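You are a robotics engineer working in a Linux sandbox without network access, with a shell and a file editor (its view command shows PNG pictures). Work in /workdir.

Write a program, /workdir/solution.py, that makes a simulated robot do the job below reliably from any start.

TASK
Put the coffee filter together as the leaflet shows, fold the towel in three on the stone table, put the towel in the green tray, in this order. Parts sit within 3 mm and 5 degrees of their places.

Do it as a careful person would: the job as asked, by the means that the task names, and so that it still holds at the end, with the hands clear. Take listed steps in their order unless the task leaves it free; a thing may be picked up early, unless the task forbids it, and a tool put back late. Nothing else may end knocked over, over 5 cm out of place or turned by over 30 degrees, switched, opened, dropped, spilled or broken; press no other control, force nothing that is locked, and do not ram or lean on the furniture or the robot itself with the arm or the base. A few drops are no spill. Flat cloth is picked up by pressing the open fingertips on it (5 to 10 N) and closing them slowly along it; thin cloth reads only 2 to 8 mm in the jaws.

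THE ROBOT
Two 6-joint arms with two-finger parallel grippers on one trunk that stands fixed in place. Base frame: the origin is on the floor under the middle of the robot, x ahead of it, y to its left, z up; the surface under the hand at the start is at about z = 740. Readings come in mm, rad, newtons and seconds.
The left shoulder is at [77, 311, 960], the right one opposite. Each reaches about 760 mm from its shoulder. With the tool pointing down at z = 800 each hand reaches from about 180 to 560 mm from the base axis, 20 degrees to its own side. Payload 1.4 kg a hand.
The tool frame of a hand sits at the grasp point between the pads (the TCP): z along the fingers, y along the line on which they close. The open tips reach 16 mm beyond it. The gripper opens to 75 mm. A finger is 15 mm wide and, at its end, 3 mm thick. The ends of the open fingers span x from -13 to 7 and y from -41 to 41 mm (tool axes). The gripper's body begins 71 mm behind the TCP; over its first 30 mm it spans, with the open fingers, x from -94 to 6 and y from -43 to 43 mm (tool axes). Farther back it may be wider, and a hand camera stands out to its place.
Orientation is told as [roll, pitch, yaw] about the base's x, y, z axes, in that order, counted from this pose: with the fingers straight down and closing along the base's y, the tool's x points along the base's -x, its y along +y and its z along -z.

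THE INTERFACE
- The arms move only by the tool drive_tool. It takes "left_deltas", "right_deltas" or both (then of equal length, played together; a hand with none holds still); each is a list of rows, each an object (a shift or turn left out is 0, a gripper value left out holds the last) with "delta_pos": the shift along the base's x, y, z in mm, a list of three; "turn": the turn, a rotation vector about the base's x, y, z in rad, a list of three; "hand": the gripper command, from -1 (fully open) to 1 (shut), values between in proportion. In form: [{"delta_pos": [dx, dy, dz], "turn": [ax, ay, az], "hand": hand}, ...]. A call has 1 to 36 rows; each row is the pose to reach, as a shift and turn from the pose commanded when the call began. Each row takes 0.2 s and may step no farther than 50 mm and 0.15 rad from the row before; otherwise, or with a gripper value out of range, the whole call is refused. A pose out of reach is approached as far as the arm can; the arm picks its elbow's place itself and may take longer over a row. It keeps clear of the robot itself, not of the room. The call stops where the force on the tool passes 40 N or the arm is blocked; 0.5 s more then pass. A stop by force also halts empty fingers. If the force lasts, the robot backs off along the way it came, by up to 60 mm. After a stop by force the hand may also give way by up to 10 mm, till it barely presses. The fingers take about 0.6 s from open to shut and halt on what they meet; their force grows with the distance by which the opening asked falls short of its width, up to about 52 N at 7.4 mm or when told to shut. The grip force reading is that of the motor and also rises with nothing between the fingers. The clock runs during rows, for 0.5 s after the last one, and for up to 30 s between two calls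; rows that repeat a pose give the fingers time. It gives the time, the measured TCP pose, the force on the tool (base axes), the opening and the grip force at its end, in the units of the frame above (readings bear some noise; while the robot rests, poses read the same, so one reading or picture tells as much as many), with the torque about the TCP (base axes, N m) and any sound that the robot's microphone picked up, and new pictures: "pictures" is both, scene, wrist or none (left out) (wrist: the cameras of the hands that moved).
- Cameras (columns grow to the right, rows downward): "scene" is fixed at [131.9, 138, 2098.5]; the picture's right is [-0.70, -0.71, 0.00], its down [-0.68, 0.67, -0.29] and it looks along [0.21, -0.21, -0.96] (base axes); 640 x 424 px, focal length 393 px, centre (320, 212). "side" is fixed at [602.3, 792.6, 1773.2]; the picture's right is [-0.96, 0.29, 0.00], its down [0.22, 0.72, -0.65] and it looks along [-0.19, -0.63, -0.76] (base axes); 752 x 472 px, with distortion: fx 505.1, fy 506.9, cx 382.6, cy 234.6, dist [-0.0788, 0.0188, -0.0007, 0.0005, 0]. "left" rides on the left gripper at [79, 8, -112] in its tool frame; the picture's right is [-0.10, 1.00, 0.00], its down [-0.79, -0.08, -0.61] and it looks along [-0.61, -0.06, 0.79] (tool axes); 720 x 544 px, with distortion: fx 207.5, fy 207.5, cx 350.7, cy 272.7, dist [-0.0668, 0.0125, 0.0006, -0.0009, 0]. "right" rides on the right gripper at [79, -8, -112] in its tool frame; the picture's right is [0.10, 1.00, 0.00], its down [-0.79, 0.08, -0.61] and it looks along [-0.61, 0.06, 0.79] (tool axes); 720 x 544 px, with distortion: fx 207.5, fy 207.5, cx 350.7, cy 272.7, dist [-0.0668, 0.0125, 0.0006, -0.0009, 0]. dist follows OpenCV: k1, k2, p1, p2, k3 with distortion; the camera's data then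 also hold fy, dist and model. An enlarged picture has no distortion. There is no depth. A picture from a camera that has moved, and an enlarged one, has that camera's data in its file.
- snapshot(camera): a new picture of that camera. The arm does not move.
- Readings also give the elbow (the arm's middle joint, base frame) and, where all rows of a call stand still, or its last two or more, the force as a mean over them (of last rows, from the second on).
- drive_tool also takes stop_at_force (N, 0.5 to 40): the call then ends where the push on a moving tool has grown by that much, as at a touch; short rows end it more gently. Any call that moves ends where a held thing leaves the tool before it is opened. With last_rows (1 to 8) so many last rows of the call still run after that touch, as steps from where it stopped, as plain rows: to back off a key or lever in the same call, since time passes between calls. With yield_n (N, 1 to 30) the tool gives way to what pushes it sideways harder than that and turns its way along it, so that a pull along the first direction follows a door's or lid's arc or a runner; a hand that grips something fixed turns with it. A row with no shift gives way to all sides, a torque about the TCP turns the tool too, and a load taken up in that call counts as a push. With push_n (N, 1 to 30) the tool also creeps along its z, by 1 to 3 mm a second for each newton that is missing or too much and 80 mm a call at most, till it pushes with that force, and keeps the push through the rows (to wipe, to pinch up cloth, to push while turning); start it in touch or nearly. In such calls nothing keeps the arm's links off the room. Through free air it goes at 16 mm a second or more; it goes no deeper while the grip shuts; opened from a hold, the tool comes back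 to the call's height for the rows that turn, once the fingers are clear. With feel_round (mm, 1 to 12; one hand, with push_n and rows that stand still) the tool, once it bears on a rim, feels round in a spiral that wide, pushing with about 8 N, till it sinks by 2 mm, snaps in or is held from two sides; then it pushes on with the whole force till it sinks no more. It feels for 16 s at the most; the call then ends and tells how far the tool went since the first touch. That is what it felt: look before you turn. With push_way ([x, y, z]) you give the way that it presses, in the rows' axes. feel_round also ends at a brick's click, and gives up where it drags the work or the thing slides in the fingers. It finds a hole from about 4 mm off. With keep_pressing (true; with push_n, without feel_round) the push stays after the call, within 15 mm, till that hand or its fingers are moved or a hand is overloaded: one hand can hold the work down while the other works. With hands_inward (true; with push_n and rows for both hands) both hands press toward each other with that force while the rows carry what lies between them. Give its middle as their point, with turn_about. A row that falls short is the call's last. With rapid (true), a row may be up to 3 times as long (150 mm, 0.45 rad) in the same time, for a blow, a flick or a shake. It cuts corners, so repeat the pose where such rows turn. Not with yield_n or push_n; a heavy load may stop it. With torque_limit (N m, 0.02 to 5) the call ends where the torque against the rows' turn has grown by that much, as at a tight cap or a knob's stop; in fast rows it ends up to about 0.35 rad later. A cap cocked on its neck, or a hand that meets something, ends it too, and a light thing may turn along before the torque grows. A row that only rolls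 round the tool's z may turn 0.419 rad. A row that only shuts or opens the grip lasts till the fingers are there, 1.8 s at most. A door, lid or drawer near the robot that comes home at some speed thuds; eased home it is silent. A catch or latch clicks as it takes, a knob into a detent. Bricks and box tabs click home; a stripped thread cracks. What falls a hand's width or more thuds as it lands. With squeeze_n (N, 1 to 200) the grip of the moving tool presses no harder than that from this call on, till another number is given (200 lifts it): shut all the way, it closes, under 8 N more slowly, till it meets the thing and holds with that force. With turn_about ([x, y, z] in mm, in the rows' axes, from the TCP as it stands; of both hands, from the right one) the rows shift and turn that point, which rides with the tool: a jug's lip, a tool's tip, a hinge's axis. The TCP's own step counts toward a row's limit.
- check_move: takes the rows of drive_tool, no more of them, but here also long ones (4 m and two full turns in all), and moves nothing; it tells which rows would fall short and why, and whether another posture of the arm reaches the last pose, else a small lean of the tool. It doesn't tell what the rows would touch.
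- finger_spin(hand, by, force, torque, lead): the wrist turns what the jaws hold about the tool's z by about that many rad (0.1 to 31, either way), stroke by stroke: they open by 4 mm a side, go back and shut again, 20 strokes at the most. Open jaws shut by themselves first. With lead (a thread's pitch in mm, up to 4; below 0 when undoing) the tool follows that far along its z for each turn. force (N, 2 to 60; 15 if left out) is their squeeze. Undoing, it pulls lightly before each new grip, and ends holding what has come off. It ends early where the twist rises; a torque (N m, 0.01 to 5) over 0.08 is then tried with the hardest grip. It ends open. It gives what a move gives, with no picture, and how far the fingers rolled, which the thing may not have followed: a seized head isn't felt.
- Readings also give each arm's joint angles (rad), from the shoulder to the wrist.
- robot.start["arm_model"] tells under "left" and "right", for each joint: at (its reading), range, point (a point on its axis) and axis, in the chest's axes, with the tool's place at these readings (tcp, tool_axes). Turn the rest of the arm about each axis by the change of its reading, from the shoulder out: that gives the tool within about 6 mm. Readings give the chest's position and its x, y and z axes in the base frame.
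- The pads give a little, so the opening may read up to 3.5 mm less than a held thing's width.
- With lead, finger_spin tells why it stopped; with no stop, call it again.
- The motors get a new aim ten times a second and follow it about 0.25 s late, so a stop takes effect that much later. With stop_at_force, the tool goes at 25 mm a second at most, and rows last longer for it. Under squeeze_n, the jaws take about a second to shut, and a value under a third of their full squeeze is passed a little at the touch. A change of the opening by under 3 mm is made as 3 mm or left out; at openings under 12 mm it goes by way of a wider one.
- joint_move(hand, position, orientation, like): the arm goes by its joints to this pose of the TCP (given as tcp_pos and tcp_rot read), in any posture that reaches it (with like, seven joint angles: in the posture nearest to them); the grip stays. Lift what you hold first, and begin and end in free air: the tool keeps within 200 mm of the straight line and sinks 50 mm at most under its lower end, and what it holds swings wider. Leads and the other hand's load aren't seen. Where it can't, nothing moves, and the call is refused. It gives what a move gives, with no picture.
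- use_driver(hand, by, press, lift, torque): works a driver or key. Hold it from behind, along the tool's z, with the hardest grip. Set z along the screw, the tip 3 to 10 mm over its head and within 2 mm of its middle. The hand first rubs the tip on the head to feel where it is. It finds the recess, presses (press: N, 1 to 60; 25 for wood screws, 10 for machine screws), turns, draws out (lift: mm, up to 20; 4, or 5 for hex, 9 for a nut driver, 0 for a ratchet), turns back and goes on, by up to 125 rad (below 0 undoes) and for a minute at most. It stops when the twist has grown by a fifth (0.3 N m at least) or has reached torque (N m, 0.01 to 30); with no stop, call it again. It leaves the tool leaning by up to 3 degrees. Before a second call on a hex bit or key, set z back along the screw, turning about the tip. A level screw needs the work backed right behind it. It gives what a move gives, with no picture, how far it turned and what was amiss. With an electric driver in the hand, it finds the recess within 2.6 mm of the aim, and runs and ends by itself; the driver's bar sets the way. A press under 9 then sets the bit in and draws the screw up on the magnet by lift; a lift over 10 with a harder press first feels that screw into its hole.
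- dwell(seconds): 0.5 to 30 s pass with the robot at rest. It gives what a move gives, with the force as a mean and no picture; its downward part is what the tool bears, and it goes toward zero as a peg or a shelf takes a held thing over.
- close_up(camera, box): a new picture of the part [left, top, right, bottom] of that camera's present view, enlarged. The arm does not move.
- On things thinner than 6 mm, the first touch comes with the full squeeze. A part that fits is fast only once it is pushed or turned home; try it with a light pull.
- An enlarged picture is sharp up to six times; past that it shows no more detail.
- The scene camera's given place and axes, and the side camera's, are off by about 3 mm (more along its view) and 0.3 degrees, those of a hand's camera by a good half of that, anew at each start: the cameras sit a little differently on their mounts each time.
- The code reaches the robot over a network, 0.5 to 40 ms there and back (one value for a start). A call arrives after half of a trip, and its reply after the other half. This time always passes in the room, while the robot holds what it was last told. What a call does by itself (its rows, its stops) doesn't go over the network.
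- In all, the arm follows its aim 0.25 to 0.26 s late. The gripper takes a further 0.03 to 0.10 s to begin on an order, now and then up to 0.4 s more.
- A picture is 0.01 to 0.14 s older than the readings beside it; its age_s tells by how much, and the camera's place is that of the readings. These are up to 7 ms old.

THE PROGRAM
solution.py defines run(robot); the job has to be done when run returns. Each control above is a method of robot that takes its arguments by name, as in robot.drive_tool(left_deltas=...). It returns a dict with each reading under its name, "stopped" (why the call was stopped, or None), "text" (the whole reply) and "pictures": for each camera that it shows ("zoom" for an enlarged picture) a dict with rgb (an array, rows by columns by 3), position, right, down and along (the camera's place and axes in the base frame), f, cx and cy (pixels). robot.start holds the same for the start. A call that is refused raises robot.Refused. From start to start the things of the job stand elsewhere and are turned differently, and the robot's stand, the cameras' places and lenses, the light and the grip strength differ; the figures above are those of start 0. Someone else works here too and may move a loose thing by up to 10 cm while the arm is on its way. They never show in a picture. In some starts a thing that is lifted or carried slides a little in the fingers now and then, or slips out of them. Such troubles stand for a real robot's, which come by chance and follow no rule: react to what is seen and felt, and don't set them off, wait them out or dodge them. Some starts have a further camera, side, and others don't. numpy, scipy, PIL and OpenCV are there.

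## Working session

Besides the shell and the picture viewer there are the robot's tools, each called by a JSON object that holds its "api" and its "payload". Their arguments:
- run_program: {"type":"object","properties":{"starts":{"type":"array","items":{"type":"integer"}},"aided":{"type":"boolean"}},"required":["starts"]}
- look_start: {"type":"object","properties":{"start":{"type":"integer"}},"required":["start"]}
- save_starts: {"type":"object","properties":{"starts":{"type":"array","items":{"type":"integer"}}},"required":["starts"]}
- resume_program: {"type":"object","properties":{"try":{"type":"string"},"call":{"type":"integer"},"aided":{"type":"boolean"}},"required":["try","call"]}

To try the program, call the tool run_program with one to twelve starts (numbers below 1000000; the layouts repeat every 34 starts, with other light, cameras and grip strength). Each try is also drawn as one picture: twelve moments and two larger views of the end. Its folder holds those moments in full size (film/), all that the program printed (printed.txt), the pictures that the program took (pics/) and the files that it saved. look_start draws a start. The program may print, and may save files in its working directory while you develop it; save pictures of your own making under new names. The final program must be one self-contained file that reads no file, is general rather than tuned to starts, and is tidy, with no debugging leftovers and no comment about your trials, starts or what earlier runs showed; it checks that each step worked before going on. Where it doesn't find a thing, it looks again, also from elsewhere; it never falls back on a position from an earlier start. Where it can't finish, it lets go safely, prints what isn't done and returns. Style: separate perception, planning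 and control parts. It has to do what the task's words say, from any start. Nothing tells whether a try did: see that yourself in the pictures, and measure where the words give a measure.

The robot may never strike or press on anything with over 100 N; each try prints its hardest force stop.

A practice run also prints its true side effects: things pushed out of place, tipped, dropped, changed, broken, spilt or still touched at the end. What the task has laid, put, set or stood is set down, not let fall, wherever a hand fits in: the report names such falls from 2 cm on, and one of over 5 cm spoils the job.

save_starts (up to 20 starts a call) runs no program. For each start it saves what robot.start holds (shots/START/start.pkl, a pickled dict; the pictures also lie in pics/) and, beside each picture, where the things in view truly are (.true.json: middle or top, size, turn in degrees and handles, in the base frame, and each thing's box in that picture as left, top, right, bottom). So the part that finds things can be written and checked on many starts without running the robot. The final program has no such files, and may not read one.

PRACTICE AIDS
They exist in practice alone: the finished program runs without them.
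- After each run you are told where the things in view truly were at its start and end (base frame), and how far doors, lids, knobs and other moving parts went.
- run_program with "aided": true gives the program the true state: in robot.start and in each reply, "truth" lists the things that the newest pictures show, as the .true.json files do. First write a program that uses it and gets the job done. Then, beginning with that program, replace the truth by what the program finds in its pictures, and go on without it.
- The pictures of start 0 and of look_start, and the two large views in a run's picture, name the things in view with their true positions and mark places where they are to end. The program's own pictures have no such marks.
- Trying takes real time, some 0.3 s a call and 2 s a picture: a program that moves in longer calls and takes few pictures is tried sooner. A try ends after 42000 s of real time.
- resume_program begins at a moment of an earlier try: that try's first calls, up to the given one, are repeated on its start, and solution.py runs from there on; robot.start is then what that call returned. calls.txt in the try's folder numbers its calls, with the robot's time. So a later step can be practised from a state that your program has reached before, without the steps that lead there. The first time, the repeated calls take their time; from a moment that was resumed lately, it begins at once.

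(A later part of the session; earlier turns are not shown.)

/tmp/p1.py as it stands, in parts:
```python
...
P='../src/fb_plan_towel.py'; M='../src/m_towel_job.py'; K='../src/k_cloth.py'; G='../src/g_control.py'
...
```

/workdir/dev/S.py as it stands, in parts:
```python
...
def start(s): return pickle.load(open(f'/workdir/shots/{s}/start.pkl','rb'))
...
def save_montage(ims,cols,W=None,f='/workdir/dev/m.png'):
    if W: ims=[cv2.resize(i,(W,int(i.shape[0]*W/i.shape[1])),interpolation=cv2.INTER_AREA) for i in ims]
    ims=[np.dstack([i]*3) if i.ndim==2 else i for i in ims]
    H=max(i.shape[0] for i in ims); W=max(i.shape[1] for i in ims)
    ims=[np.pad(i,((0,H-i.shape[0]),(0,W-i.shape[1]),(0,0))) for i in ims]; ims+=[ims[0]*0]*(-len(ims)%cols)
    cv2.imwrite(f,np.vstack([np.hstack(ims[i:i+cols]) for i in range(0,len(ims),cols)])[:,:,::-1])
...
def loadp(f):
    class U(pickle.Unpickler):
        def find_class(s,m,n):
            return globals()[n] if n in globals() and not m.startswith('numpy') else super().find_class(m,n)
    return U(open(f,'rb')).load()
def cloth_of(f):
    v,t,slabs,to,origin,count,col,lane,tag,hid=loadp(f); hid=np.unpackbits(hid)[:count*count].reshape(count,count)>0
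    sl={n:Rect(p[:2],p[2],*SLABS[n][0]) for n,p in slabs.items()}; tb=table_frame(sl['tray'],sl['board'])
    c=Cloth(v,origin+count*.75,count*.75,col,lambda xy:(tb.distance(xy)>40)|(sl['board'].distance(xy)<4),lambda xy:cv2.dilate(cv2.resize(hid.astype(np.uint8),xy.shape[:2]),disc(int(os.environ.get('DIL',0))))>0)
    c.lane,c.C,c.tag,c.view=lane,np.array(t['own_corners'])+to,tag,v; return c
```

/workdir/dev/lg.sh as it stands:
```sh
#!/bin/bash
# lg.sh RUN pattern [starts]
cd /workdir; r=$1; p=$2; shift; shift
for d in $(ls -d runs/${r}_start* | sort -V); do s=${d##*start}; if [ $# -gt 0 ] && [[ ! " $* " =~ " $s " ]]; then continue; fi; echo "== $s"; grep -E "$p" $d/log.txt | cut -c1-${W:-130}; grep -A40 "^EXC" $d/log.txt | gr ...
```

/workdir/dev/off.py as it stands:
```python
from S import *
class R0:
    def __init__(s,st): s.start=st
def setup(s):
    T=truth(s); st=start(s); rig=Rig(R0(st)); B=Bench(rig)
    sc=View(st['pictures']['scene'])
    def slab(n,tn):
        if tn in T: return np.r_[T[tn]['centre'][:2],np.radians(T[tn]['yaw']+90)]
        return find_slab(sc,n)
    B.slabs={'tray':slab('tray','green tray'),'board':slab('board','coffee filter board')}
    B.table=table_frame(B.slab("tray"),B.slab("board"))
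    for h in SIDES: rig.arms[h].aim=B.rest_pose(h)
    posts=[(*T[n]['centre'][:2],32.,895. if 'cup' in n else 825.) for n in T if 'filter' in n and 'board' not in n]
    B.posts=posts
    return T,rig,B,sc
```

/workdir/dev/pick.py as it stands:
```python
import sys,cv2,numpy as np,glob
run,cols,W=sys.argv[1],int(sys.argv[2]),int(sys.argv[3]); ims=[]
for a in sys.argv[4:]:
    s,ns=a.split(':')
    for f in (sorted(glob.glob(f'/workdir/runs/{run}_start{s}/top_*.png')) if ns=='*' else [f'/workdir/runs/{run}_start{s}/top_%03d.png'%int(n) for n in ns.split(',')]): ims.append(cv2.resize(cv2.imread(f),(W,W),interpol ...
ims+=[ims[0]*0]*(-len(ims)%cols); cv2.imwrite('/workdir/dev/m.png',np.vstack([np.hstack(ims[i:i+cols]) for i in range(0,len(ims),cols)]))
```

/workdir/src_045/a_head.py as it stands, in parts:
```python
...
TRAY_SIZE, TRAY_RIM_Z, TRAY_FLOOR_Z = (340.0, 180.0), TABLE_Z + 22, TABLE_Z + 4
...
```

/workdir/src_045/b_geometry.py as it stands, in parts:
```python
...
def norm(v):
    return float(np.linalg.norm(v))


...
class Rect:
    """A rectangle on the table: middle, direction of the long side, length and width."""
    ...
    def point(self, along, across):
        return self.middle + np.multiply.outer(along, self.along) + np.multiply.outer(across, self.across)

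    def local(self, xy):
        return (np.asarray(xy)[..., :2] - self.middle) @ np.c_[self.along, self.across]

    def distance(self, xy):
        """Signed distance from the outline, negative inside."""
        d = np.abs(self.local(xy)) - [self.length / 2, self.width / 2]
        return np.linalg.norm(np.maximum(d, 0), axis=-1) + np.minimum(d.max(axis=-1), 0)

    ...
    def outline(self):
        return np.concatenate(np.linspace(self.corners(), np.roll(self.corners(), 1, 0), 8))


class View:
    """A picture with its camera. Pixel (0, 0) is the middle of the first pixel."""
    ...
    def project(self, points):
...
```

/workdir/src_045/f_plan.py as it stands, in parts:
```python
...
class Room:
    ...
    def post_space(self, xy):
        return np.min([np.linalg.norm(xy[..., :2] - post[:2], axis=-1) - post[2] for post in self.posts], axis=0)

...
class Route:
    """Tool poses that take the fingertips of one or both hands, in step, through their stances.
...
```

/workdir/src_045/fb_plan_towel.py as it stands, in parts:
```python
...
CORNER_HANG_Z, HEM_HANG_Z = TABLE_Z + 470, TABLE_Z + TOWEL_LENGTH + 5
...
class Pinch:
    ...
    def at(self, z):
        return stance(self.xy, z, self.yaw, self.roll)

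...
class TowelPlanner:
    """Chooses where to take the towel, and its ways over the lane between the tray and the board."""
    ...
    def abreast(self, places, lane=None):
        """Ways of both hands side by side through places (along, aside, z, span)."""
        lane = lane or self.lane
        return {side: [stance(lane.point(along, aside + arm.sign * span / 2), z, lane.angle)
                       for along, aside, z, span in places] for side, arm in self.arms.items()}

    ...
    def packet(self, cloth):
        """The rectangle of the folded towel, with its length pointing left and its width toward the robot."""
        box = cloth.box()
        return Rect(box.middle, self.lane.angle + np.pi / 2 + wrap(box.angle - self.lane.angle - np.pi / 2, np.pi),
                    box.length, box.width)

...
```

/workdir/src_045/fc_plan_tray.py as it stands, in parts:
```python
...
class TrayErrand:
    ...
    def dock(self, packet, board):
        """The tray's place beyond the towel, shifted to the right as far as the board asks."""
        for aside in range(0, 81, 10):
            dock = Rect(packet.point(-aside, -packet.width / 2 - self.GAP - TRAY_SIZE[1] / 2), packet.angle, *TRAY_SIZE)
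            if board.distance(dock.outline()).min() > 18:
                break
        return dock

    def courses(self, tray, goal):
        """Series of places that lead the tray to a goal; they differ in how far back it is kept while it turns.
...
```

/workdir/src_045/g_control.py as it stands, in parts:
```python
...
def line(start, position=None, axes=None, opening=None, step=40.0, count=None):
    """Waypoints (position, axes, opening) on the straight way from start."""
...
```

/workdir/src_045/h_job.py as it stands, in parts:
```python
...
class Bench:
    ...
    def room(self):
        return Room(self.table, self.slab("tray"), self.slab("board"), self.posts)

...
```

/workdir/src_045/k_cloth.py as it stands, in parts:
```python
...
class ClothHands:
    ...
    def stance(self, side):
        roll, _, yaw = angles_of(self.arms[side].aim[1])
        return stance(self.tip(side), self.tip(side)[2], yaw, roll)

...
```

```bash
cd /workdir/dev; cat S.py; cat t44.py; ls ../runs/045_start114 | head -70; W=150 ./lg.sh 045 'TROUBLE' 119 | head -4
```

```text
# loads the current src modules into one namespace:  from S import *
import glob as _g, json, os, pickle, sys, time, glob
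for _f in sorted(_g.glob('/workdir/src/*.py')): exec(compile(open(_f).read(),_f,'exec'),globals())
np.set_printoptions(precision=2,suppress=True,linewidth=170)
def truth(s):
    th={}
    for f in glob.glob(f'/workdir/shots/{s%34}/pics/*.true.json'):
        for t in json.load(open(f))['things']: th[t['name']]=t
    return th
def start(s): return pickle.load(open(f'/workdir/shots/{s}/start.pkl','rb'))
def loadv(f):
    f=f[:-4] if f.endswith('.png') else f
    j=f+'.json' if os.path.exists(f+'.json') else os.path.join(os.path.dirname(f),'000_'+f.split('_')[-1]+'.json')
    c=json.load(open(j)); c['rgb']=cv2.imread(f+'.png')[:,:,::-1].copy(); return View(c)
def save_montage(ims,cols,W=None,f='/workdir/dev/m.png'):
    if W: ims=[cv2.resize(i,(W,int(i.shape[0]*W/i.shape[1])),interpolation=cv2.INTER_AREA) for i in ims]
    ims=[np.dstack([i]*3) if i.ndim==2 else i for i in ims]
    H=max(i.shape[0] for i in ims); W=max(i.shape[1] for i in ims)
    ims=[np.pad(i,((0,H-i.shape[0]),(0,W-i.shape[1]),(0,0))) for i in ims]; ims+=[ims[0]*0]*(-len(ims)%cols)
    cv2.imwrite(f,np.vstack([np.hstack(ims[i:i+cols]) for i in range(0,len(ims),cols)])[:,:,::-1])
sys.modules['<run_path>']=sys.modules[__name__]
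def scatter(x,y,c,title='',W=480):
    im=np.full((W,W,3),255,np.uint8); x,y=np.asarray(x,float),np.asarray(y,float)
    if not len(x): return im
    lo=np.array([x.min(),y.min()]); hi=np.array([x.max(),y.max()])+1e-6; P=lambda a,b:(int(35+(a-lo[0])/(hi[0]-lo[0])*(W-45)),int(W-25-(b-lo[1])/(hi[1]-lo[1])*(W-50)))
    for k in (0,1):
        st=10**np.floor(np.log10(hi[k]-lo[k])); st=st/5 if (hi[k]-lo[k])/st<2 else st/2 if (hi[k]-lo[k])/st<5 else st
        for t in np.arange(np.ceil(lo[k]/st)*st,hi[k],st):
            a,b=(P(t,lo[1]),P(t,hi[1])) if k==0 else (P(lo[0],t),P(hi[0],t)); cv2.line(im,a,b,(220,220,220)); cv2.putText(im,'%g'%round(t,4),(a[0]-12,W-8) if k==0 else (0,a[1]+4),0,.4,(0,0,0))
    for a,b,k in zip(x,y,np.broadcast_to(c,x.shape)): cv2.circle(im,P(a,b),2,[(0,0,255),(255,0,0),(0,160,0),(0,0,0)][int(k)],-1)
    cv2.putText(im,title,(40,15),0,.5,(0,0,0)); return im
def loadp(f):
    class U(pickle.Unpickler):
        def find_class(s,m,n):
            return globals()[n] if n in globals() and not m.startswith('numpy') else super().find_class(m,n)
    return U(open(f,'rb')).load()
def cloth_of(f):
    v,t,slabs,to,origin,count,col,lane,tag,hid=loadp(f); hid=np.unpackbits(hid)[:count*count].reshape(count,count)>0
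    sl={n:Rect(p[:2],p[2],*SLABS[n][0]) for n,p in slabs.items()}; tb=table_frame(sl['tray'],sl['board'])
    c=Cloth(v,origin+count*.75,count*.75,col,lambda xy:(tb.distance(xy)>40)|(sl['board'].distance(xy)<4),lambda xy:cv2.dilate(cv2.resize(hid.astype(np.uint8),xy.shape[:2]),disc(int(os.environ.get('DIL',0))))>0)
    c.lane,c.C,c.tag,c.view=lane,np.array(t['own_corners'])+to,tag,v; return c
from off import *
rng=np.random.default_rng(0)
for s in range(34):
    T,rig,B,sc=setup(s); rig.is_clear=lambda p:True; b=B.slab('board'); ls=np.sign(b.local(B.slab('tray').middle)[1]); B.posts=[(*b.point(60,-ls*10),32.,895.)]
    try: P=TowelPlanner(B.room,rig)
    except Failure: print(s,'no lane'); continue
    L=P.lane; home=B.slabs['tray'].copy(); out=[]
    for da,dy,dt in ((0,0,0),(30,15,.1),(30,-15,-.1),(-30,0,0)):
        B.slabs['tray']=home.copy(); P.room=B.room
        pk=Rect(L.point(-205+da,dy),L.angle+np.pi/2+dt,285,130); E=TrayErrand(B.slab('tray'),pk); d=E.dock(pk,B.room.board)
        try: w=E.way(P,d); r=Route(P.room,P.arms,{'right':w},np.inf); o='g%d t%.2f'%(round(d.local(w[-1])[0]),abs(r.tilts['right']).max())
        except Failure: o='NOWAY'
        B.slabs['tray']=np.r_[d.middle,d.angle]; P.room=B.room; pi,ways=P.draw_in(pk,24)
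        if len(pi)==2: r=Route(P.room,P.arms,{k:[pi[k].at(TABLE_Z)]+ways[k] for k in pi},np.inf); o+=' draw %d t%.2f'%(r.lack,max(abs(t).max() for t in r.tilts.values()))
        else: o+=' NOPINCH'
        try: E.way(P,E.home)
        except Failure: o+=' NOBACK'
        out.append(o)
    print('%2d'%s,' | '.join(out),flush=True)
cal.pkl
calls.txt
ck_cal.pkl
ck_f_551.pkl
ck_f_555.pkl
ck_f_559.pkl
ck_f_563.pkl
ck_f_567.pkl
ck_f_571.pkl
ck_f_575.pkl
ck_f_579.pkl
ck_f_775.pkl
ck_f_779.pkl
ck_f_783.pkl
ck_f_787.pkl
ck_f_791.pkl
ck_f_795.pkl
ck_filter.pkl
film
film.png
hang_309.pkl
hang_410.pkl
hang_682.pkl
hang_697.pkl
k_227.pkl
log.txt
look_302.pkl
look_314.pkl
look_329.pkl
look_334.pkl
look_348.pkl
look_360.pkl
look_370.pkl
look_384.pkl
look_393.pkl
look_399.pkl
look_405.pkl
look_415.pkl
look_430.pkl
look_435.pkl
look_449.pkl
look_461.pkl
look_474.pkl
look_486.pkl
look_501.pkl
look_513.pkl
look_525.pkl
look_541.pkl
look_554.pkl
look_558.pkl
look_562.pkl
look_566.pkl
look_570.pkl
look_574.pkl
look_578.pkl
look_582.pkl
look_592.pkl
look_607.pkl
look_613.pkl
look_619.pkl
look_638.pkl
look_643.pkl
look_658.pkl
look_668.pkl
look_674.pkl
look_689.pkl
look_702.pkl
look_718.pkl
look_723.pkl
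look_737.pkl
== 119
TROUBLE #592 the hand has no room to slide the tray run>from_table>into_tray>slide_tray>way
TROUBLE #596 the hand has no room to slide the tray run>from_table>into_tray>slide_tray>way
TROUBLE #600 the hand has no room to slide the tray run>from_table>into_tray>slide_tray>way
```

```bash
cd /workdir/dev; cat off.py; cat harness.py; cat topple.py; cat e31.py; cat e30.py; cat e20.py
```

```text
from S import *
class R0:
    def __init__(s,st): s.start=st
def setup(s):
    T=truth(s); st=start(s); rig=Rig(R0(st)); B=Bench(rig)
    sc=View(st['pictures']['scene'])
    def slab(n,tn):
        if tn in T: return np.r_[T[tn]['centre'][:2],np.radians(T[tn]['yaw']+90)]
        return find_slab(sc,n)
    B.slabs={'tray':slab('tray','green tray'),'board':slab('board','coffee filter board')}
    B.table=table_frame(B.slab("tray"),B.slab("board"))
    for h in SIDES: rig.arms[h].aim=B.rest_pose(h)
    posts=[(*T[n]['centre'][:2],32.,895. if 'cup' in n else 825.) for n in T if 'filter' in n and 'board' not in n]
    B.posts=posts
    return T,rig,B,sc


# ---- development harness
import os, sys, time, pickle
np.set_printoptions(precision=1,suppress=True,linewidth=170)
def start_no(): return int(os.getcwd().split('_start')[1].split('_')[0])
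def _register():
    import types
    m=types.ModuleType(__name__); m.__dict__.update(globals()); sys.modules[__name__]=m
class Spy:
    def __init__(s,robot):
        _register(); Spy.me=s
        s.r=robot; s.start=robot.start; s.Refused=robot.Refused; s.n=0; s.t0=time.time(); s.t=0
        s.truth={t['name']:t for t in robot.start.get('truth',[])}
        sys.stdout=open('log.txt','w',buffering=1)
    def __getattr__(s,name):
        if name.startswith('__'): raise AttributeError(name)
        def call(**kw):
            r=getattr(s.r,name)(**kw); s.n+=1; s.last=r; s.t=r.get('time_s',s.t)
            for t in r.get('truth',[]): s.truth[t['name']]=t
            notes=[l for l in r.get('text','').split('\n') if not l.startswith(('time_s','left_','right_','chest','left joints allow','right joints allow','taken','every row')) and 'of its own' not in l and l.strip()]
            if name=='drive_tool':
                print('#%d t=%.0f/%.0f'%(s.n,s.t,time.time()-s.t0),*['%s[%d] %s F%s op %s'%(h[0],len(kw[h+'_deltas']),r[h+'_tcp_pos'],r[h+'_contact_force'],r[h+'_opening']) for h in SIDES if h+'_deltas' in kw],{k:v for k,v in kw.items() if 'deltas' not in k} or '',*[n[:220] for n in notes])
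            elif notes and name!='dwell': print('#%d'%s.n,name,*[n[:220] for n in notes])
            return r
        return call
def checkpoint(obj,rig,name):
    spy=rig.robot; rig.stand({'left':[None]}); rig.robot=None
    pickle.dump((obj,spy.n,spy.truth),open('ck_%s.pkl'%name,'wb')); rig.robot=spy; print('CHECKPOINT',name,spy.n)
def restore(robot,run,name):
    _register()
    obj,n,truth=pickle.load(open('/workdir/runs/%s_start%d/ck_%s.pkl'%(run,start_no(),name),'rb'))
    spy=Spy(robot); spy.n=n; spy.truth=truth; obj.rig.robot=spy; return obj
def side_view(spy,P,rad):
    if not hasattr(Spy,'sv'): Spy.sv=View(spy.start['pictures']['side'] if 'side' in spy.start.get('pictures',{}) else spy.snapshot(camera='side')['pictures']['side'])
    v=Spy.sv; u=v.project(np.array(P,float)); h=v.size*np.clip(2*rad*v.focal[0]/norm(v.position-P)/v.size[1],1/6,.95)/2; u=np.clip(u,h,v.size-h)
    spy.close_up(camera='side',box=[int(a) for a in np.r_[u-h,u+h]])
def topple(J,kind,rng,drop=14):
    P=J.planner; part=J.loose[kind]; others=J.others(kind); axes,worth=P.holds(part,others,35)
    ok=np.argwhere(np.isfinite(worth)); ok=ok[np.argsort(ok[:,0]-.01*worth[tuple(ok.T)])]; cands=[]
    spots=[P.standing(kind,xy) for xy in P.board.point(*np.mgrid[-125:126:25,-130:61:30].reshape(2,-1)*[[1],[-np.sign(P.board.local(J.bench.room.tray.middle)[1])]]) if all(norm(xy-o.post()[:2])>75 for o in others) and xy[0]>270]
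    for k in rng.permutation(len(spots))[:25]:
        a2,w2=P.holds(Part(CHAMBER,at(spots[k].centre,BOARD_Z+80)),others,35)
        for i2,j2 in np.argwhere(np.isfinite(w2)):
            for i,j in (ok[0],ok[-1]):
                if 12<=abs(i2-i)<=16 and (kind in TUBES or abs(i2-i)>=14): cands.append((rng.random(),axes[i,j],a2[i2,j2],spots[k]))
    if not cands: print('NOTE no topple',kind.name); return None
    _,take,give,spot=max(cands,key=by_worth); held=J.pick(part,take)
    if held is None: print('NOTE no pick'); return None
    J.travel(at(spot.centre,BOARD_Z+60)-give@PAD,give,60); ax=J.placed(held).axis
    J.release(kind); J.rig.robot.dwell(seconds=2.0); J.rig.robot.snapshot(camera=J.side); t=J.rig.robot.truth[TN[kind.name]]
    print('NOTE toppled',kind.name,'axis',ax,t); c=np.array(t['centre'])+toff(J.bench); J.loose[kind]=Part(CHAMBER,at(c,BOARD_Z+60)); return c,ax
def run(robot):
    spy=Spy(robot); B=Bench(Rig(spy)); B.calibrate(); J=FilterJob(B); FD['J']=J; J.survey(); s=start_no(); rng=np.random.default_rng(s); out={}
    for kind in ((CHAMBER,LID),(CHAMBER,PLUNGER),(CUP,LID),(CHAMBER,PLUNGER),(CHAMBER,LID),(CUP,PLUNGER))[s%6]:
        try: r=topple(J,kind,rng)
        except Failure as e: print('NOTE fail',e); J.put_down(); r=None
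        if r: out[kind.name]=r
        if r:
            o=J.loose.pop(kind); J.loose[kind]=Part(Kind('x',35,60,60,56,40,0),o.centre)
    for name,(c,ax) in out.items():
        c=np.array(spy.truth[TN[name]]['centre'])+toff(B); views=[]
        for _ in J.viewpoints(c,5): views.append(J.look(c,80).view)
        B.park(); sc=B.rig.close_up('scene',around(at(J.planner.board.middle,BOARD_Z),250))
        pickle.dump((name,ax,dict(spy.truth),toff(B),views,sc,B.table_colours,J.side,B.slabs),open('fallen_%s.pkl'%name,'wb'))
    print('DONE',spy.t)
def run(robot):
    spy=Spy(robot); B=Bench(Rig(spy)); B.calibrate(); J=FilterJob(B); FD['J']=J
    try: J.run()
    except Failure as e: print('FILTERFAIL',e)
    note(J,'END'); B.park(); print('DONE t%d'%spy.t)
_FI,_TI,_job=FilterJob.__init__,TowelJob.__init__,run
def dev_fi(self,B): checkpoint(B,B.rig,'cal'); _FI(self,B); FD['J']=self
def dev_ti(self,B):
    note(FD['J'],'END'); B.park(); checkpoint(B,B.rig,'filter'); DEV['limit']=B.rig.robot.t+LIMIT; DEV['t0']=B.rig.robot.t; DEV['J']=self; _TI(self,B)
FilterJob.__init__,TowelJob.__init__=dev_fi,dev_ti
_fpd=FilterJob.put_down
def dev_fpd(self):
    if sys.exc_info()[1]: print('FILTERFAIL',sys.exc_info()[1])
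    _fpd(self)
FilterJob.put_down=dev_fpd
LIMIT=1400
def run(robot):
    spy=Spy(robot); _job(spy); print('DONE t%d towel %d'%(spy.t,spy.t-DEV.get('t0',0)))
```

```bash
cd /workdir/dev; cat > t50.py <<'E'
from S import *
import sys
def diag(f,look):
    J=loadp(f); J.rig.is_clear=lambda p:True; P=J.planner; room=P.room; c=cloth_of(look); pk=P.packet(c); E=J.errand; dock=E.dock(pk,room.board)
    print(f,'lane',P.lane.middle,round(P.lane.angle,2),'w',int(P.lane.width),'packet',pk.middle,round(pk.angle,2),'tray',room.tray.middle,round(room.tray.angle,2),'board',room.board.middle,'dock',dock.middle,'posts',np.array(room.posts))
    for course in E.courses(room.tray,dock):
        rims=np.array([p.outline() for p in course])
        o=['table %d board %d post %d'%((25-room.table.distance(rims)).min(),room.board.distance(rims).min(),room.post_space(rims).min()-10)]
        for grip in (0,-40,-80,40,-120):
            way=[stance(p.point(grip,TRAY_SIZE[1]/2-1.5),TRAY_FLOOR_Z+6,p.angle) for p in course]
            r=Route(room,P.arms,{'right':way},np.inf); o.append('%d'%r.lack)
        print(*o)
diag('../runs/045_start114/trouble_554.pkl','../runs/045_start114/look_554.pkl')
diag('../runs/045_start114/trouble_778.pkl','../runs/045_start114/look_778.pkl')
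diag('../runs/045_start119/trouble_592.pkl','../runs/045_start119/look_592.pkl')
E
python3 t50.py; python3 pick.py 045 3 420 114:541,554,778 119:592
```

```text
../runs/045_start114/trouble_554.pkl lane [491.95  42.99] -0.05 w 373 packet [392.28 107.34] 1.65 tray [ 326.47 -242.52] 0.04 board [356.78 324.54] dock [587.8  42.4] posts [[474.28 301.01  27.56 884.79]]
table -70 board 25 post 59 0 0 0 0 0
table -60 board 25 post 59 0 0 0 0 0
table -86 board 25 post 59 0 0 0 0 0
table -49 board 25 post 59 0 0 0 0 0
table -105 board 25 post 59 0 0 0 0 0
table -43 board 25 post 59 0 0 0 0 0
table -51 board 25 post 59 0 0 0 0 0
table -38 board 25 post 59 0 0 0 0 0
../runs/045_start114/trouble_778.pkl lane [491.95  42.99] -0.05 w 373 packet [408.7  121.12] 1.71 tray [ 326.47 -242.52] 0.04 board [356.78 324.54] dock [614.59  68.8 ] posts [[474.28 301.01  27.56 884.79]]
table -98 board 13 post 43 0 0 0 4 0
table -88 board 13 post 43 0 0 0 4 0
table -115 board 13 post 43 0 0 0 4 0
table -77 board 13 post 43 0 0 0 4 0
table -135 board 13 post 43 0 0 0 4 0
table -69 board 13 post 43 0 0 0 4 0
table -80 board 13 post 43 0 0 0 4 2
table -81 board 13 post 43 0 2 3 4 4
../runs/045_start119/trouble_592.pkl lane [ 520.35 -116.09] -0.0 w 417 packet [388.41 -60.38] 1.73 tray [ 369.67 -471.75] 0.0 board [370.87 160.14] dock [583.46 -90.33] posts [[471.62 193.57  27.29 886.87]]
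table -41 board 25 post 90 0 0 0 0 0
table -29 board 25 post 90 0 0 0 0 0
table -55 board 25 post 90 0 0 0 0 0
table -18 board 25 post 90 0 0 0 0 0
table -76 board 25 post 90 0 0 0 0 0
table -13 board 25 post 90 0 0 0 0 0
table -21 board 25 post 90 0 0 0 0 0
table -13 board 25 post 90 0 0 0 0 0
```

View /workdir/dev/m.png

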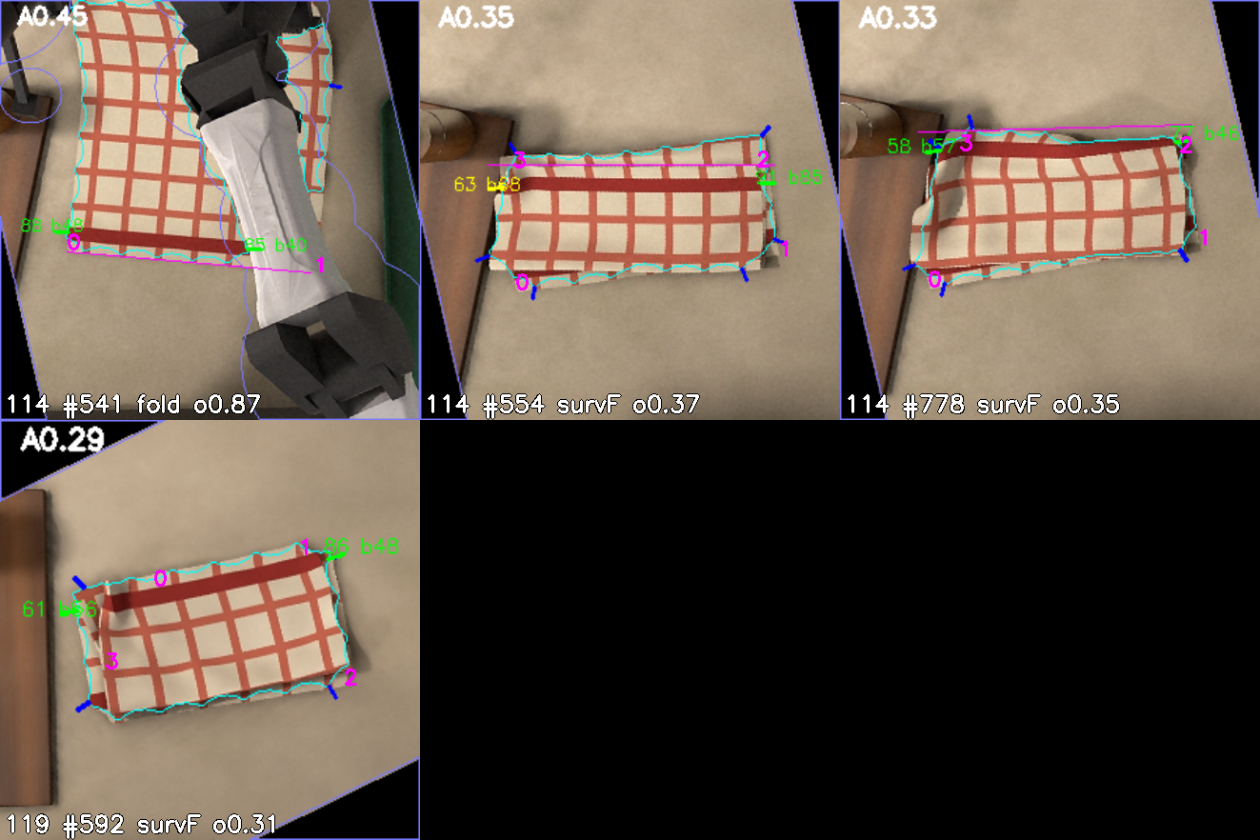

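```bash
cd /workdir/dev; cat > t51.py <<'E'
from off import *
names=set()
for s in range(34):
    T,rig,B,sc=setup(s); names|=set(T); tb=B.table; f=Rect(tb.point(-65,0),tb.angle,0,0)
    o=[]
    for n,t in T.items():
        if n in('green tray','towel') or 'filter' in n and 'leaflet' not in n: continue
        c=np.array(t.get('centre',t.get('top',[0,0,0])),float); o.append('%s %s z%d sz%s y%s'%(n[:14],f.local(c[:2]).astype(int),c[2],t.get('size'),t.get('yaw')))
    print(s,'f',f.middle.astype(int),'%.2f'%f.angle,'gap %d'%norm(B.slab('tray').middle-B.slab('board').middle),*o)
print(names)
E
python3 t51.py
```

```text
0 f [ 359 -124] -0.04 gap 661 stone table [184  31] z740 sz[1190.0, 780.0] y-90.0 towel tray [   0 -330] z744 sz[174.0, 334.0] y-83.0
1 f [361 -78] 0.03 gap 626 stone table [183 -27] z740 sz[1190.0, 780.0] y-90.0 towel tray [   0 -313] z744 sz[174.0, 334.0] y-110.0
2 f [397 -67] -0.03 gap 637 stone table [197  23] z740 sz[1190.0, 780.0] y-90.0 towel tray [   0 -318] z744 sz[174.0, 334.0] y-93.0
3 f [409 -37] 0.02 gap 608 stone table [185 -17] z740 sz[1190.0, 780.0] y-90.0 towel tray [   0 -304] z744 sz[174.0, 334.0] y-88.0
4 f [412 -37] -0.06 gap 671 stone table [183  -2] z740 sz[1190.0, 780.0] y-90.0 towel tray [   0 -335] z744 sz[174.0, 334.0] y-97.0
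5 f [ 423 -155] 0.05 gap 659 stone table [171  -3] z740 sz[1190.0, 780.0] y-90.0 towel tray [   0 -329] z744 sz[174.0, 334.0] y-75.0
6 f [444   5] -0.03 gap 589 stone table [151   0] z740 sz[1190.0, 780.0] y-90.0 towel tray [   0 -294] z744 sz[174.0, 334.0] y-85.0
7 f [409  92] 0.01 gap 584 stone table [184 -44] z740 sz[1190.0, 780.0] y-90.0 towel tray [   0 -292] z744 sz[174.0, 334.0] y-87.0
8 f [427 -27] -0.03 gap 566 stone table [168 -17] z740 sz[1190.0, 780.0] y-90.0 towel tray [   0 -283] z744 sz[174.0, 334.0] y-82.0
9 f [443 -66] 0.03 gap 631 stone table [152  11] z740 sz[1190.0, 780.0] y-90.0 towel tray [   0 -321] z744 sz[174.0, 334.0] y-81.0
10 f [ 382 -115] 0.01 gap 647 stone table [162  13] z740 sz[1190.0, 780.0] y-90.0 towel tray [   0 -323] z744 sz[174.0, 334.0] y-104.0
11 f [ 377 -107] -0.02 gap 623 stone table [167  11] z740 sz[1190.0, 780.0] y-90.0 towel tray [   0 -311] z744 sz[174.0, 334.0] y-86.0
12 f [356  37] -0.07 gap 567 stone table [191 -24] z740 sz[1190.0, 780.0] y-90.0 towel tray [   0 -283] z744 sz[174.0, 334.0] y-89.0
13 f [437  35] 0.04 gap 676 stone table [157   9] z740 sz[1190.0, 780.0] y-90.0 towel tray [   0 -338] z744 sz[174.0, 334.0] y-104.0
14 f [ 230 -283] -0.83 gap 528 stone table [182  -4] z740 sz[1190.0, 780.0] y-135.0 towel tray [   0 -264] z744 sz[174.0, 334.0] y-134.0
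15 f [424  -4] -0.05 gap 589 stone table [172 -37] z740 sz[1190.0, 780.0] y-90.0 towel tray [   0 -294] z744 sz[174.0, 334.0] y-96.0
16 f [417 -89] -0.04 gap 599 stone table [178  -3] z740 sz[1190.0, 780.0] y-90.0 towel tray [   0 -299] z744 sz[174.0, 334.0] y-98.0
17 f [ 375 -150] 0.00 gap 629 stone table [170   0] z740 sz[1190.0, 780.0] y-90.0 towel tray [   0 -314] z744 sz[174.0, 334.0] y-90.0
18 f [377  34] -0.03 gap 546 stone table [168 -29] z740 sz[1190.0, 780.0] y-90.0 towel tray [   0 -273] z744 sz[174.0, 334.0] y-105.0
19 f [364 -64] 0.05 gap 660 stone table [180   5] z740 sz[1190.0, 780.0] y-90.0 towel tray [   0 -330] z744 sz[174.0, 334.0] y-85.0
20 f [415 -26] 0.04 gap 569 stone table [178 -31] z740 sz[1190.0, 780.0] y-90.0 towel tray [   0 -284] z744 sz[174.0, 334.0] y-94.0
21 f [426  83] -0.02 gap 533 stone table [169 -29] z740 sz[1190.0, 780.0] y-90.0 towel tray [   0 -266] z744 sz[174.0, 334.0] y-88.0
22 f [425 -30] -0.02 gap 580 stone table [170 -17] z740 sz[1190.0, 780.0] y-90.0 towel tray [   0 -290] z744 sz[174.0, 334.0] y-72.0
23 f [380  31] -0.07 gap 570 stone table [166 -20] z740 sz[1190.0, 780.0] y-90.0 towel tray [   0 -285] z744 sz[174.0, 334.0] y-102.0
24 f [374  -1] 0.01 gap 619 stone table [170 -50] z740 sz[1190.0, 780.0] y-90.0 towel tray [   0 -309] z744 sz[174.0, 334.0] y-83.0
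25 f [400 -84] 0.01 gap 636 stone table [195  32] z740 sz[1190.0, 780.0] y-90.0 towel tray [   0 -318] z744 sz[174.0, 334.0] y-77.0
26 f [408 -34] -0.08 gap 608 stone table [187   0] z740 sz[1190.0, 780.0] y-90.0 towel tray [   0 -304] z744 sz[174.0, 334.0] y-92.0
27 f [430 -34] 0.00 gap 603 stone table [165 -15] z740 sz[1190.0, 780.0] y-90.0 towel tray [   0 -301] z744 sz[174.0, 334.0] y-86.0
28 f [411  30] 0.01 gap 639 stone table [183  16] z740 sz[1190.0, 780.0] y-90.0 towel tray [   0 -319] z744 sz[174.0, 334.0] y-85.0
29 f [378 -91] -0.01 gap 616 stone table [167  -6] z740 sz[1190.0, 780.0] y-90.0 towel tray [   0 -308] z744 sz[174.0, 334.0] y-98.0
30 f [423  21] -0.00 gap 591 stone table [171 -21] z740 sz[1190.0, 780.0] y-90.0 towel tray [   0 -295] z744 sz[174.0, 334.0] y-87.0
31 f [413 -36] -0.03 gap 607 stone table [181  -7] z740 sz[1190.0, 780.0] y-90.0 towel tray [   0 -303] z744 sz[174.0, 334.0] y-94.0
32 f [ 356 -319] -0.86 gap 568 stone table [168 -13] z740 sz[1190.0, 780.0] y-135.0 towel tray [   0 -284] z744 sz[174.0, 334.0] y-123.0
33 f [369  93] -0.02 gap 579 stone table [176 -39] z740 sz[1190.0, 780.0] y-90.0 towel tray [   0 -289] z744 sz[174.0, 334.0] y-90.0
{'stone table', 'plain filter cup', 'towel tray', 'filter lid', 'green tray', 'pierced filter chamber', 'towel', 'coffee filter board', 'filter plunger'}
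```

```bash
cd /workdir/dev; cat > t52.py <<'E'
from off import *
ims=[]
for s in map(int,sys.argv[2:]):
    T,rig,B,sc=setup(s); tb=B.table; f=Rect(tb.point(-65,0),tb.angle,0,0); v=View(start(s)['pictures'][sys.argv[1]])
    a,c=np.mgrid[650:-300:-3.5,650:-650:-3.5]; px=v.project(at(f.point(a.ravel(),c.ravel()),740)).reshape(*a.shape,2).astype(np.float32)
    im=cv2.remap(v.rgb,px[...,0],px[...,1],cv2.INTER_LINEAR); im=np.clip(im*1.3,0,255).astype(np.uint8)
    for al in (340,): y=int((650-al)/3.5); cv2.line(im,(0,y),(400,y),(255,255,0))
    cv2.putText(im,str(s),(5,20),0,.7,(255,255,0),2); ims.append(im)
save_montage(ims,4)
E
python3 t52.py scene 0 1 3 6 9 12 17 21 27 33 14 32
```

```text
(no output)
```

View /workdir/dev/m.png

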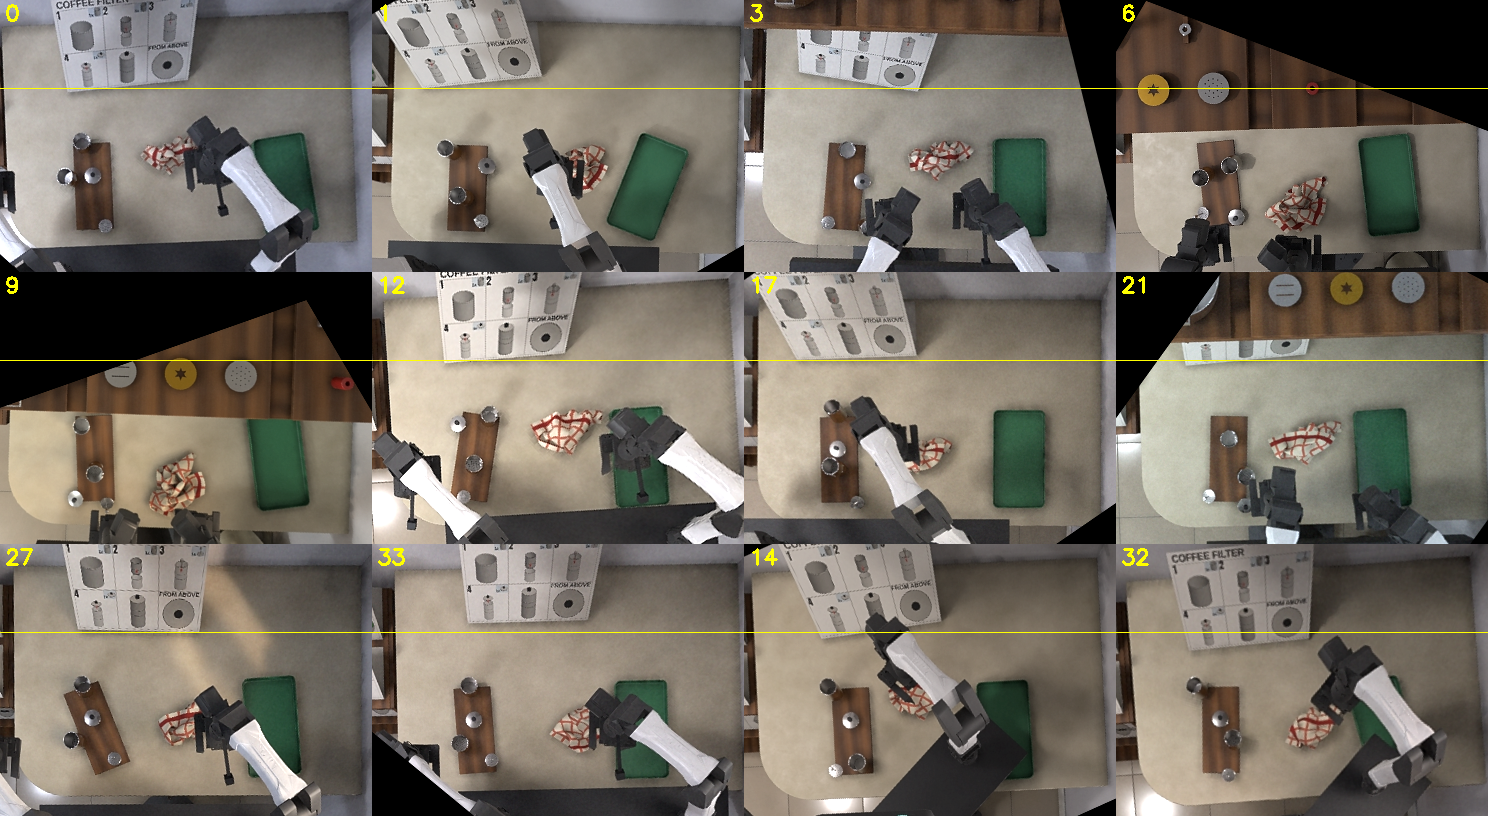

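```bash
cd /workdir/dev; cat ../src/g_control.py | sed -n 1,140p; cat > t53.py <<'E'
from off import *
for s in (12,17,0,6,33):
    T,rig,B,sc=setup(s); rig.is_clear=lambda p:True; b=B.slab('board'); ls=np.sign(b.local(B.slab('tray').middle)[1]); B.posts=[(*b.point(60,-ls*10),32.,895.)]
    P=TowelPlanner(B.room,rig); L=P.lane; print(s,'lane',L.middle,L.angle,'line',B.table.point(-65,0))
    for near in range(-320,-149,20):
        w=P.abreast([(near,0,HEM_HANG_Z+15,250)]); r=Route(P.room,P.arms,w,np.inf); print('  near',near,'x %d'%L.point(near,0)[0],'lack %.0f gap %.0f'%(r.lack,r.arm_gap),{h:round(float(t[-1]),2) for h,t in r.tilts.items()})
E
python3 t53.py
```

```text
# ======================================================================== control

class Arm:
    """One arm: its readings, its true pose and an estimate of the pose last commanded."""

    FRICTION = np.array([0.0015, 0.005, 0.003, 0.013, 0.011, 0.013])

    def __init__(self, side, start):
        self.side, self.sign = side, 1.0 if side == "left" else -1.0
        self.kinematics = Kinematics(start["arm_model"][side], start["chest position"], start["chest axes"])
        self.errors = ArmErrors(self.kinematics)
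        self.lean, self.lead, self.unsure = np.zeros(6), np.zeros(6), True
        self.read(start)
        self.aim = self.pose

    def read(self, reply):
        self.joints = np.array(reply[self.side + "_joint angles"], float)[Kinematics.JOINTS]
        self.read_pose = (np.array(reply[self.side + "_tcp_pos"], float), attitude(*reply[self.side + "_tcp_rot"]))
        self.opening = float(reply[self.side + "_opening"])
        self.force = np.array(reply[self.side + "_contact_force"], float)

    @property
    def angles(self):
        return self.joints + self.errors.shift(self.joints, self.lean)

    @property
    def pose(self):
        return self.kinematics.forward(self.angles)

    def reaches(self, position, axes, margin=0.08):
        """For each pose, whether all joints keep this margin to the ends of their ranges."""
        q = self.kinematics.inverse(position, axes) - self.errors.values[:6]
        low, high = self.kinematics.limits.T
        bent = q[..., 2] > self.kinematics.straight_elbow + 0.2 + 2.5 * margin
        return bent & np.all((q > low + margin) & (q < high - margin), axis=-1)

    def angles_for(self, position, axes):
        """The true joint angles for a pose, with the fingers leaning outward where only that reaches."""
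        hinge = at(-left_of(heading(self.kinematics.bearing(position))), 0)
        choices = Rotation.from_rotvec(np.arange(0.0, 1.0, 0.02)[:, None] * hinge).as_matrix() @ axes
        good = self.reaches(position, choices, 0.0)
        if not good.any():
            raise Failure(f"the {self.side} hand cannot reach {np.round(position).tolist()}")
        return self.kinematics.inverse(position, choices[good.argmax()])

    def reading_for(self, angles, lean):
        return angles - self.errors.shift(angles - self.errors.values[:6], lean)

    def least_tilt(self, point, yaw, own=np.zeros(3), margin=0.08):
        """The least outward tilt at which the tool's point own reaches each point; inf if none does."""
        tilts = np.arange(0.0, 1.55, 0.05)
        axes = attitude(0.0, -tilts, np.asarray(yaw)[..., None])
        good = self.reaches(np.asarray(point)[..., None, :] - axes @ own, axes, margin)
        return np.where(good.any(-1), tilts[good.argmax(-1)], np.inf)

    def commands(self, path, reversal):
        """Joint commands along a path, each led by the friction that the joint will meet."""
        q, lean, lead, plan = self.angles, self.lean, self.lead, []
        for position, axes, _ in path:
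            goal = self.angles_for(position, axes)
            new_lean = np.clip(lean + (goal - q) / (0.001 + 0.15 * self.FRICTION), -1, 1)
            lead = lead + reversal * (new_lean - lean) * self.FRICTION
            q, lean = goal, new_lean
            plan.append((self.reading_for(goal, lean) + lead, lean))
        return plan

    def arrived(self, command, lean, moved, plain):
        """Update the friction estimate after a call that ended at this command."""
        expected = lean * self.FRICTION
        surprise = command - self.joints - expected
        odd = not plain or np.any(abs(surprise) > 0.02 + self.FRICTION)
        self.lean = lean
        self.lead = expected if odd or self.unsure else expected + np.where(moved, 0.5, 1.0) * surprise
        self.unsure = odd


def line(start, position=None, axes=None, opening=None, step=40.0, count=None):
    """Waypoints (position, axes, opening) on the straight way from start."""
    position = start[0] if position is None else np.asarray(position, float)
    turn = np.zeros(3) if axes is None else rotvec(axes @ start[1].T)
    count = count or int(max(1, np.ceil(norm(position - start[0]) / step), np.ceil(norm(turn) / 0.12)))
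    return [(start[0] + (position - start[0]) * i / count, rotation(turn * i / count) @ start[1], opening)
            for i in range(1, count + 1)]


def through(start, poses, step=40.0):
    """Waypoints from start through poses given as (position, axes) or (position, axes, opening)."""
    path = []
    for pose in poses:
        path += line(path[-1] if path else start, *pose, step=step)
    return path


def grip_command(opening):
    return float(np.clip(1 - 2 * opening / FULL_OPENING, -1, 1))


class Rig:
    """The robot's arms and cameras, in true poses."""

    def __init__(self, robot):
        self.robot = robot
        self.arms = {side: Arm(side, robot.start) for side in SIDES}
        self.scene_error = np.zeros(6)
        self.lenses = {name: View(robot.start["pictures"][name]) for name in SIDES + ("scene",)}
        for side, arm in self.arms.items():
            position, axes = arm.read_pose
            self.lenses[side] = self.lenses[side].moved(axes.T, -axes.T @ position)
        self.stopped, self.cut_short, self.still, self.time = None, False, True, 0.0

    def take(self, reply):
        for arm in self.arms.values():
            arm.read(reply)
        self.cut_short = bool(reply["stopped"]) or "stopped in row" in reply["text"]
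        self.stopped, self.still, self.time = reply["stopped"], False, reply["time_s"]

    def rest(self):
        """Let the arms come to rest, so that a picture fits the readings."""
        if not self.still:
            self.take(self.robot.dwell(seconds=0.5))
            self.still = True

    @staticmethod
    def rows(arm, commands, openings):
        p0, r0 = arm.kinematics.forward(arm.joints + arm.lead)
        rows = []
        for command, opening in zip(commands, openings):
            position, axes = arm.kinematics.forward(command)
            rows.append({"delta_pos": (position - p0).tolist(), "turn": rotvec(axes @ r0.T).tolist()})
            if opening is not None:
                rows[-1]["hand"] = grip_command(opening)
        return rows

    def divided(self, plans):
        """Each arm's rows (command, lean, opening), with the steps that are too long divided."""
        plans = {side: [(self.arms[side].joints + self.arms[side].lead, None, None)] + plan
                 for side, plan in plans.items()}
        sizes = []
12 lane [506.33  36.93] -0.0670372068933971 line [356.  37.]
  near -320 x 187 lack 103 gap 75 {'left': 0.1, 'right': 0.1}
  near -300 x 207 lack 103 gap 79 {'left': 0.1, 'right': 0.1}
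  near -280 x 226 lack 103 gap 121 {'left': 0.85, 'right': 0.1}
  near -260 x 246 lack 103 gap 115 {'left': 0.75, 'right': 0.1}
  near -240 x 266 lack 0 gap 101 {'left': 0.7, 'right': 1.15}
  near -220 x 286 lack 0 gap 98 {'left': 0.65, 'right': 0.95}
  near -200 x 306 lack 0 gap 100 {'left': 0.6, 'right': 0.85}
  near -180 x 326 lack 0 gap 100 {'left': 0.6, 'right': 0.8}
  near -160 x 346 lack 0 gap 102 {'left': 0.6, 'right': 0.75}
17 lane [ 524.87 -110.02] 0.0031796395229313212 line [ 375.  -150.5]
  near -320 x 204 lack 103 gap 89 {'left': 0.1, 'right': 0.1}
  near -300 x 224 lack 103 gap 133 {'left': 0.1, 'right': 0.95}
  near -280 x 244 lack 0 gap 100 {'left': 1.2, 'right': 0.75}
  near -260 x 264 lack 0 gap 98 {'left': 1.05, 'right': 0.7}
  near -240 x 284 lack 0 gap 99 {'left': 0.95, 'right': 0.65}
  near -220 x 304 lack 0 gap 102 {'left': 0.9, 'right': 0.6}
  near -200 x 324 lack 0 gap 103 {'left': 0.85, 'right': 0.6}
  near -180 x 344 lack 0 gap 106 {'left': 0.85, 'right': 0.6}
  near -160 x 364 lack 0 gap 108 {'left': 0.8, 'right': 0.6}
0 lane [511.24 -70.44] -0.039314074811019006 line [ 359.  -124.5]
  near -320 x 191 lack 103 gap 72 {'left': 0.1, 'right': 0.1}
  near -300 x 211 lack 103 gap 78 {'left': 0.1, 'right': 0.1}
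  near -280 x 231 lack 103 gap 125 {'left': 1.1, 'right': 0.1}
  near -260 x 251 lack 0 gap 62 {'left': 0.9, 'right': 0.9}
  near -240 x 271 lack 0 gap 76 {'left': 0.85, 'right': 0.75}
  near -220 x 291 lack 0 gap 84 {'left': 0.8, 'right': 0.7}
  near -200 x 311 lack 0 gap 90 {'left': 0.75, 'right': 0.65}
  near -180 x 331 lack 0 gap 95 {'left': 0.75, 'right': 0.65}
  near -160 x 351 lack 0 gap 100 {'left': 0.7, 'right': 0.6}
6 lane [574.24  11.52] -0.03055076325415995 line [444.    5.5]
  near -320 x 254 lack 0 gap 75 {'left': 0.8, 'right': 1.05}
  near -300 x 274 lack 0 gap 74 {'left': 0.75, 'right': 0.85}
  near -280 x 294 lack 0 gap 82 {'left': 0.7, 'right': 0.8}
  near -260 x 314 lack 0 gap 88 {'left': 0.65, 'right': 0.75}
  near -240 x 334 lack 0 gap 92 {'left': 0.65, 'right': 0.7}
  near -220 x 354 lack 0 gap 97 {'left': 0.65, 'right': 0.7}
  near -200 x 374 lack 0 gap 101 {'left': 0.65, 'right': 0.7}
  near -180 x 394 lack 0 gap 105 {'left': 0.65, 'right': 0.7}
  near -160 x 414 lack 0 gap 108 {'left': 0.65, 'right': 0.7}
33 lane [519.18 100.39] -0.020722421892483744 line [369.   93.5]
  near -320 x 199 lack 103 gap 88 {'left': 0.1, 'right': 0.1}
  near -300 x 219 lack 103 gap 109 {'left': 0.75, 'right': 0.1}
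  near -280 x 239 lack 103 gap 116 {'left': 0.75, 'right': 0.1}
  near -260 x 259 lack 0 gap 101 {'left': 0.7, 'right': 1.15}
  near -240 x 279 lack 0 gap 99 {'left': 0.65, 'right': 1.0}
  near -220 x 299 lack 0 gap 100 {'left': 0.6, 'right': 0.9}
  near -200 x 319 lack 0 gap 102 {'left': 0.6, 'right': 0.85}
  near -180 x 339 lack 0 gap 105 {'left': 0.6, 'right': 0.85}
  near -160 x 359 lack 0 gap 107 {'left': 0.6, 'right': 0.8}
```

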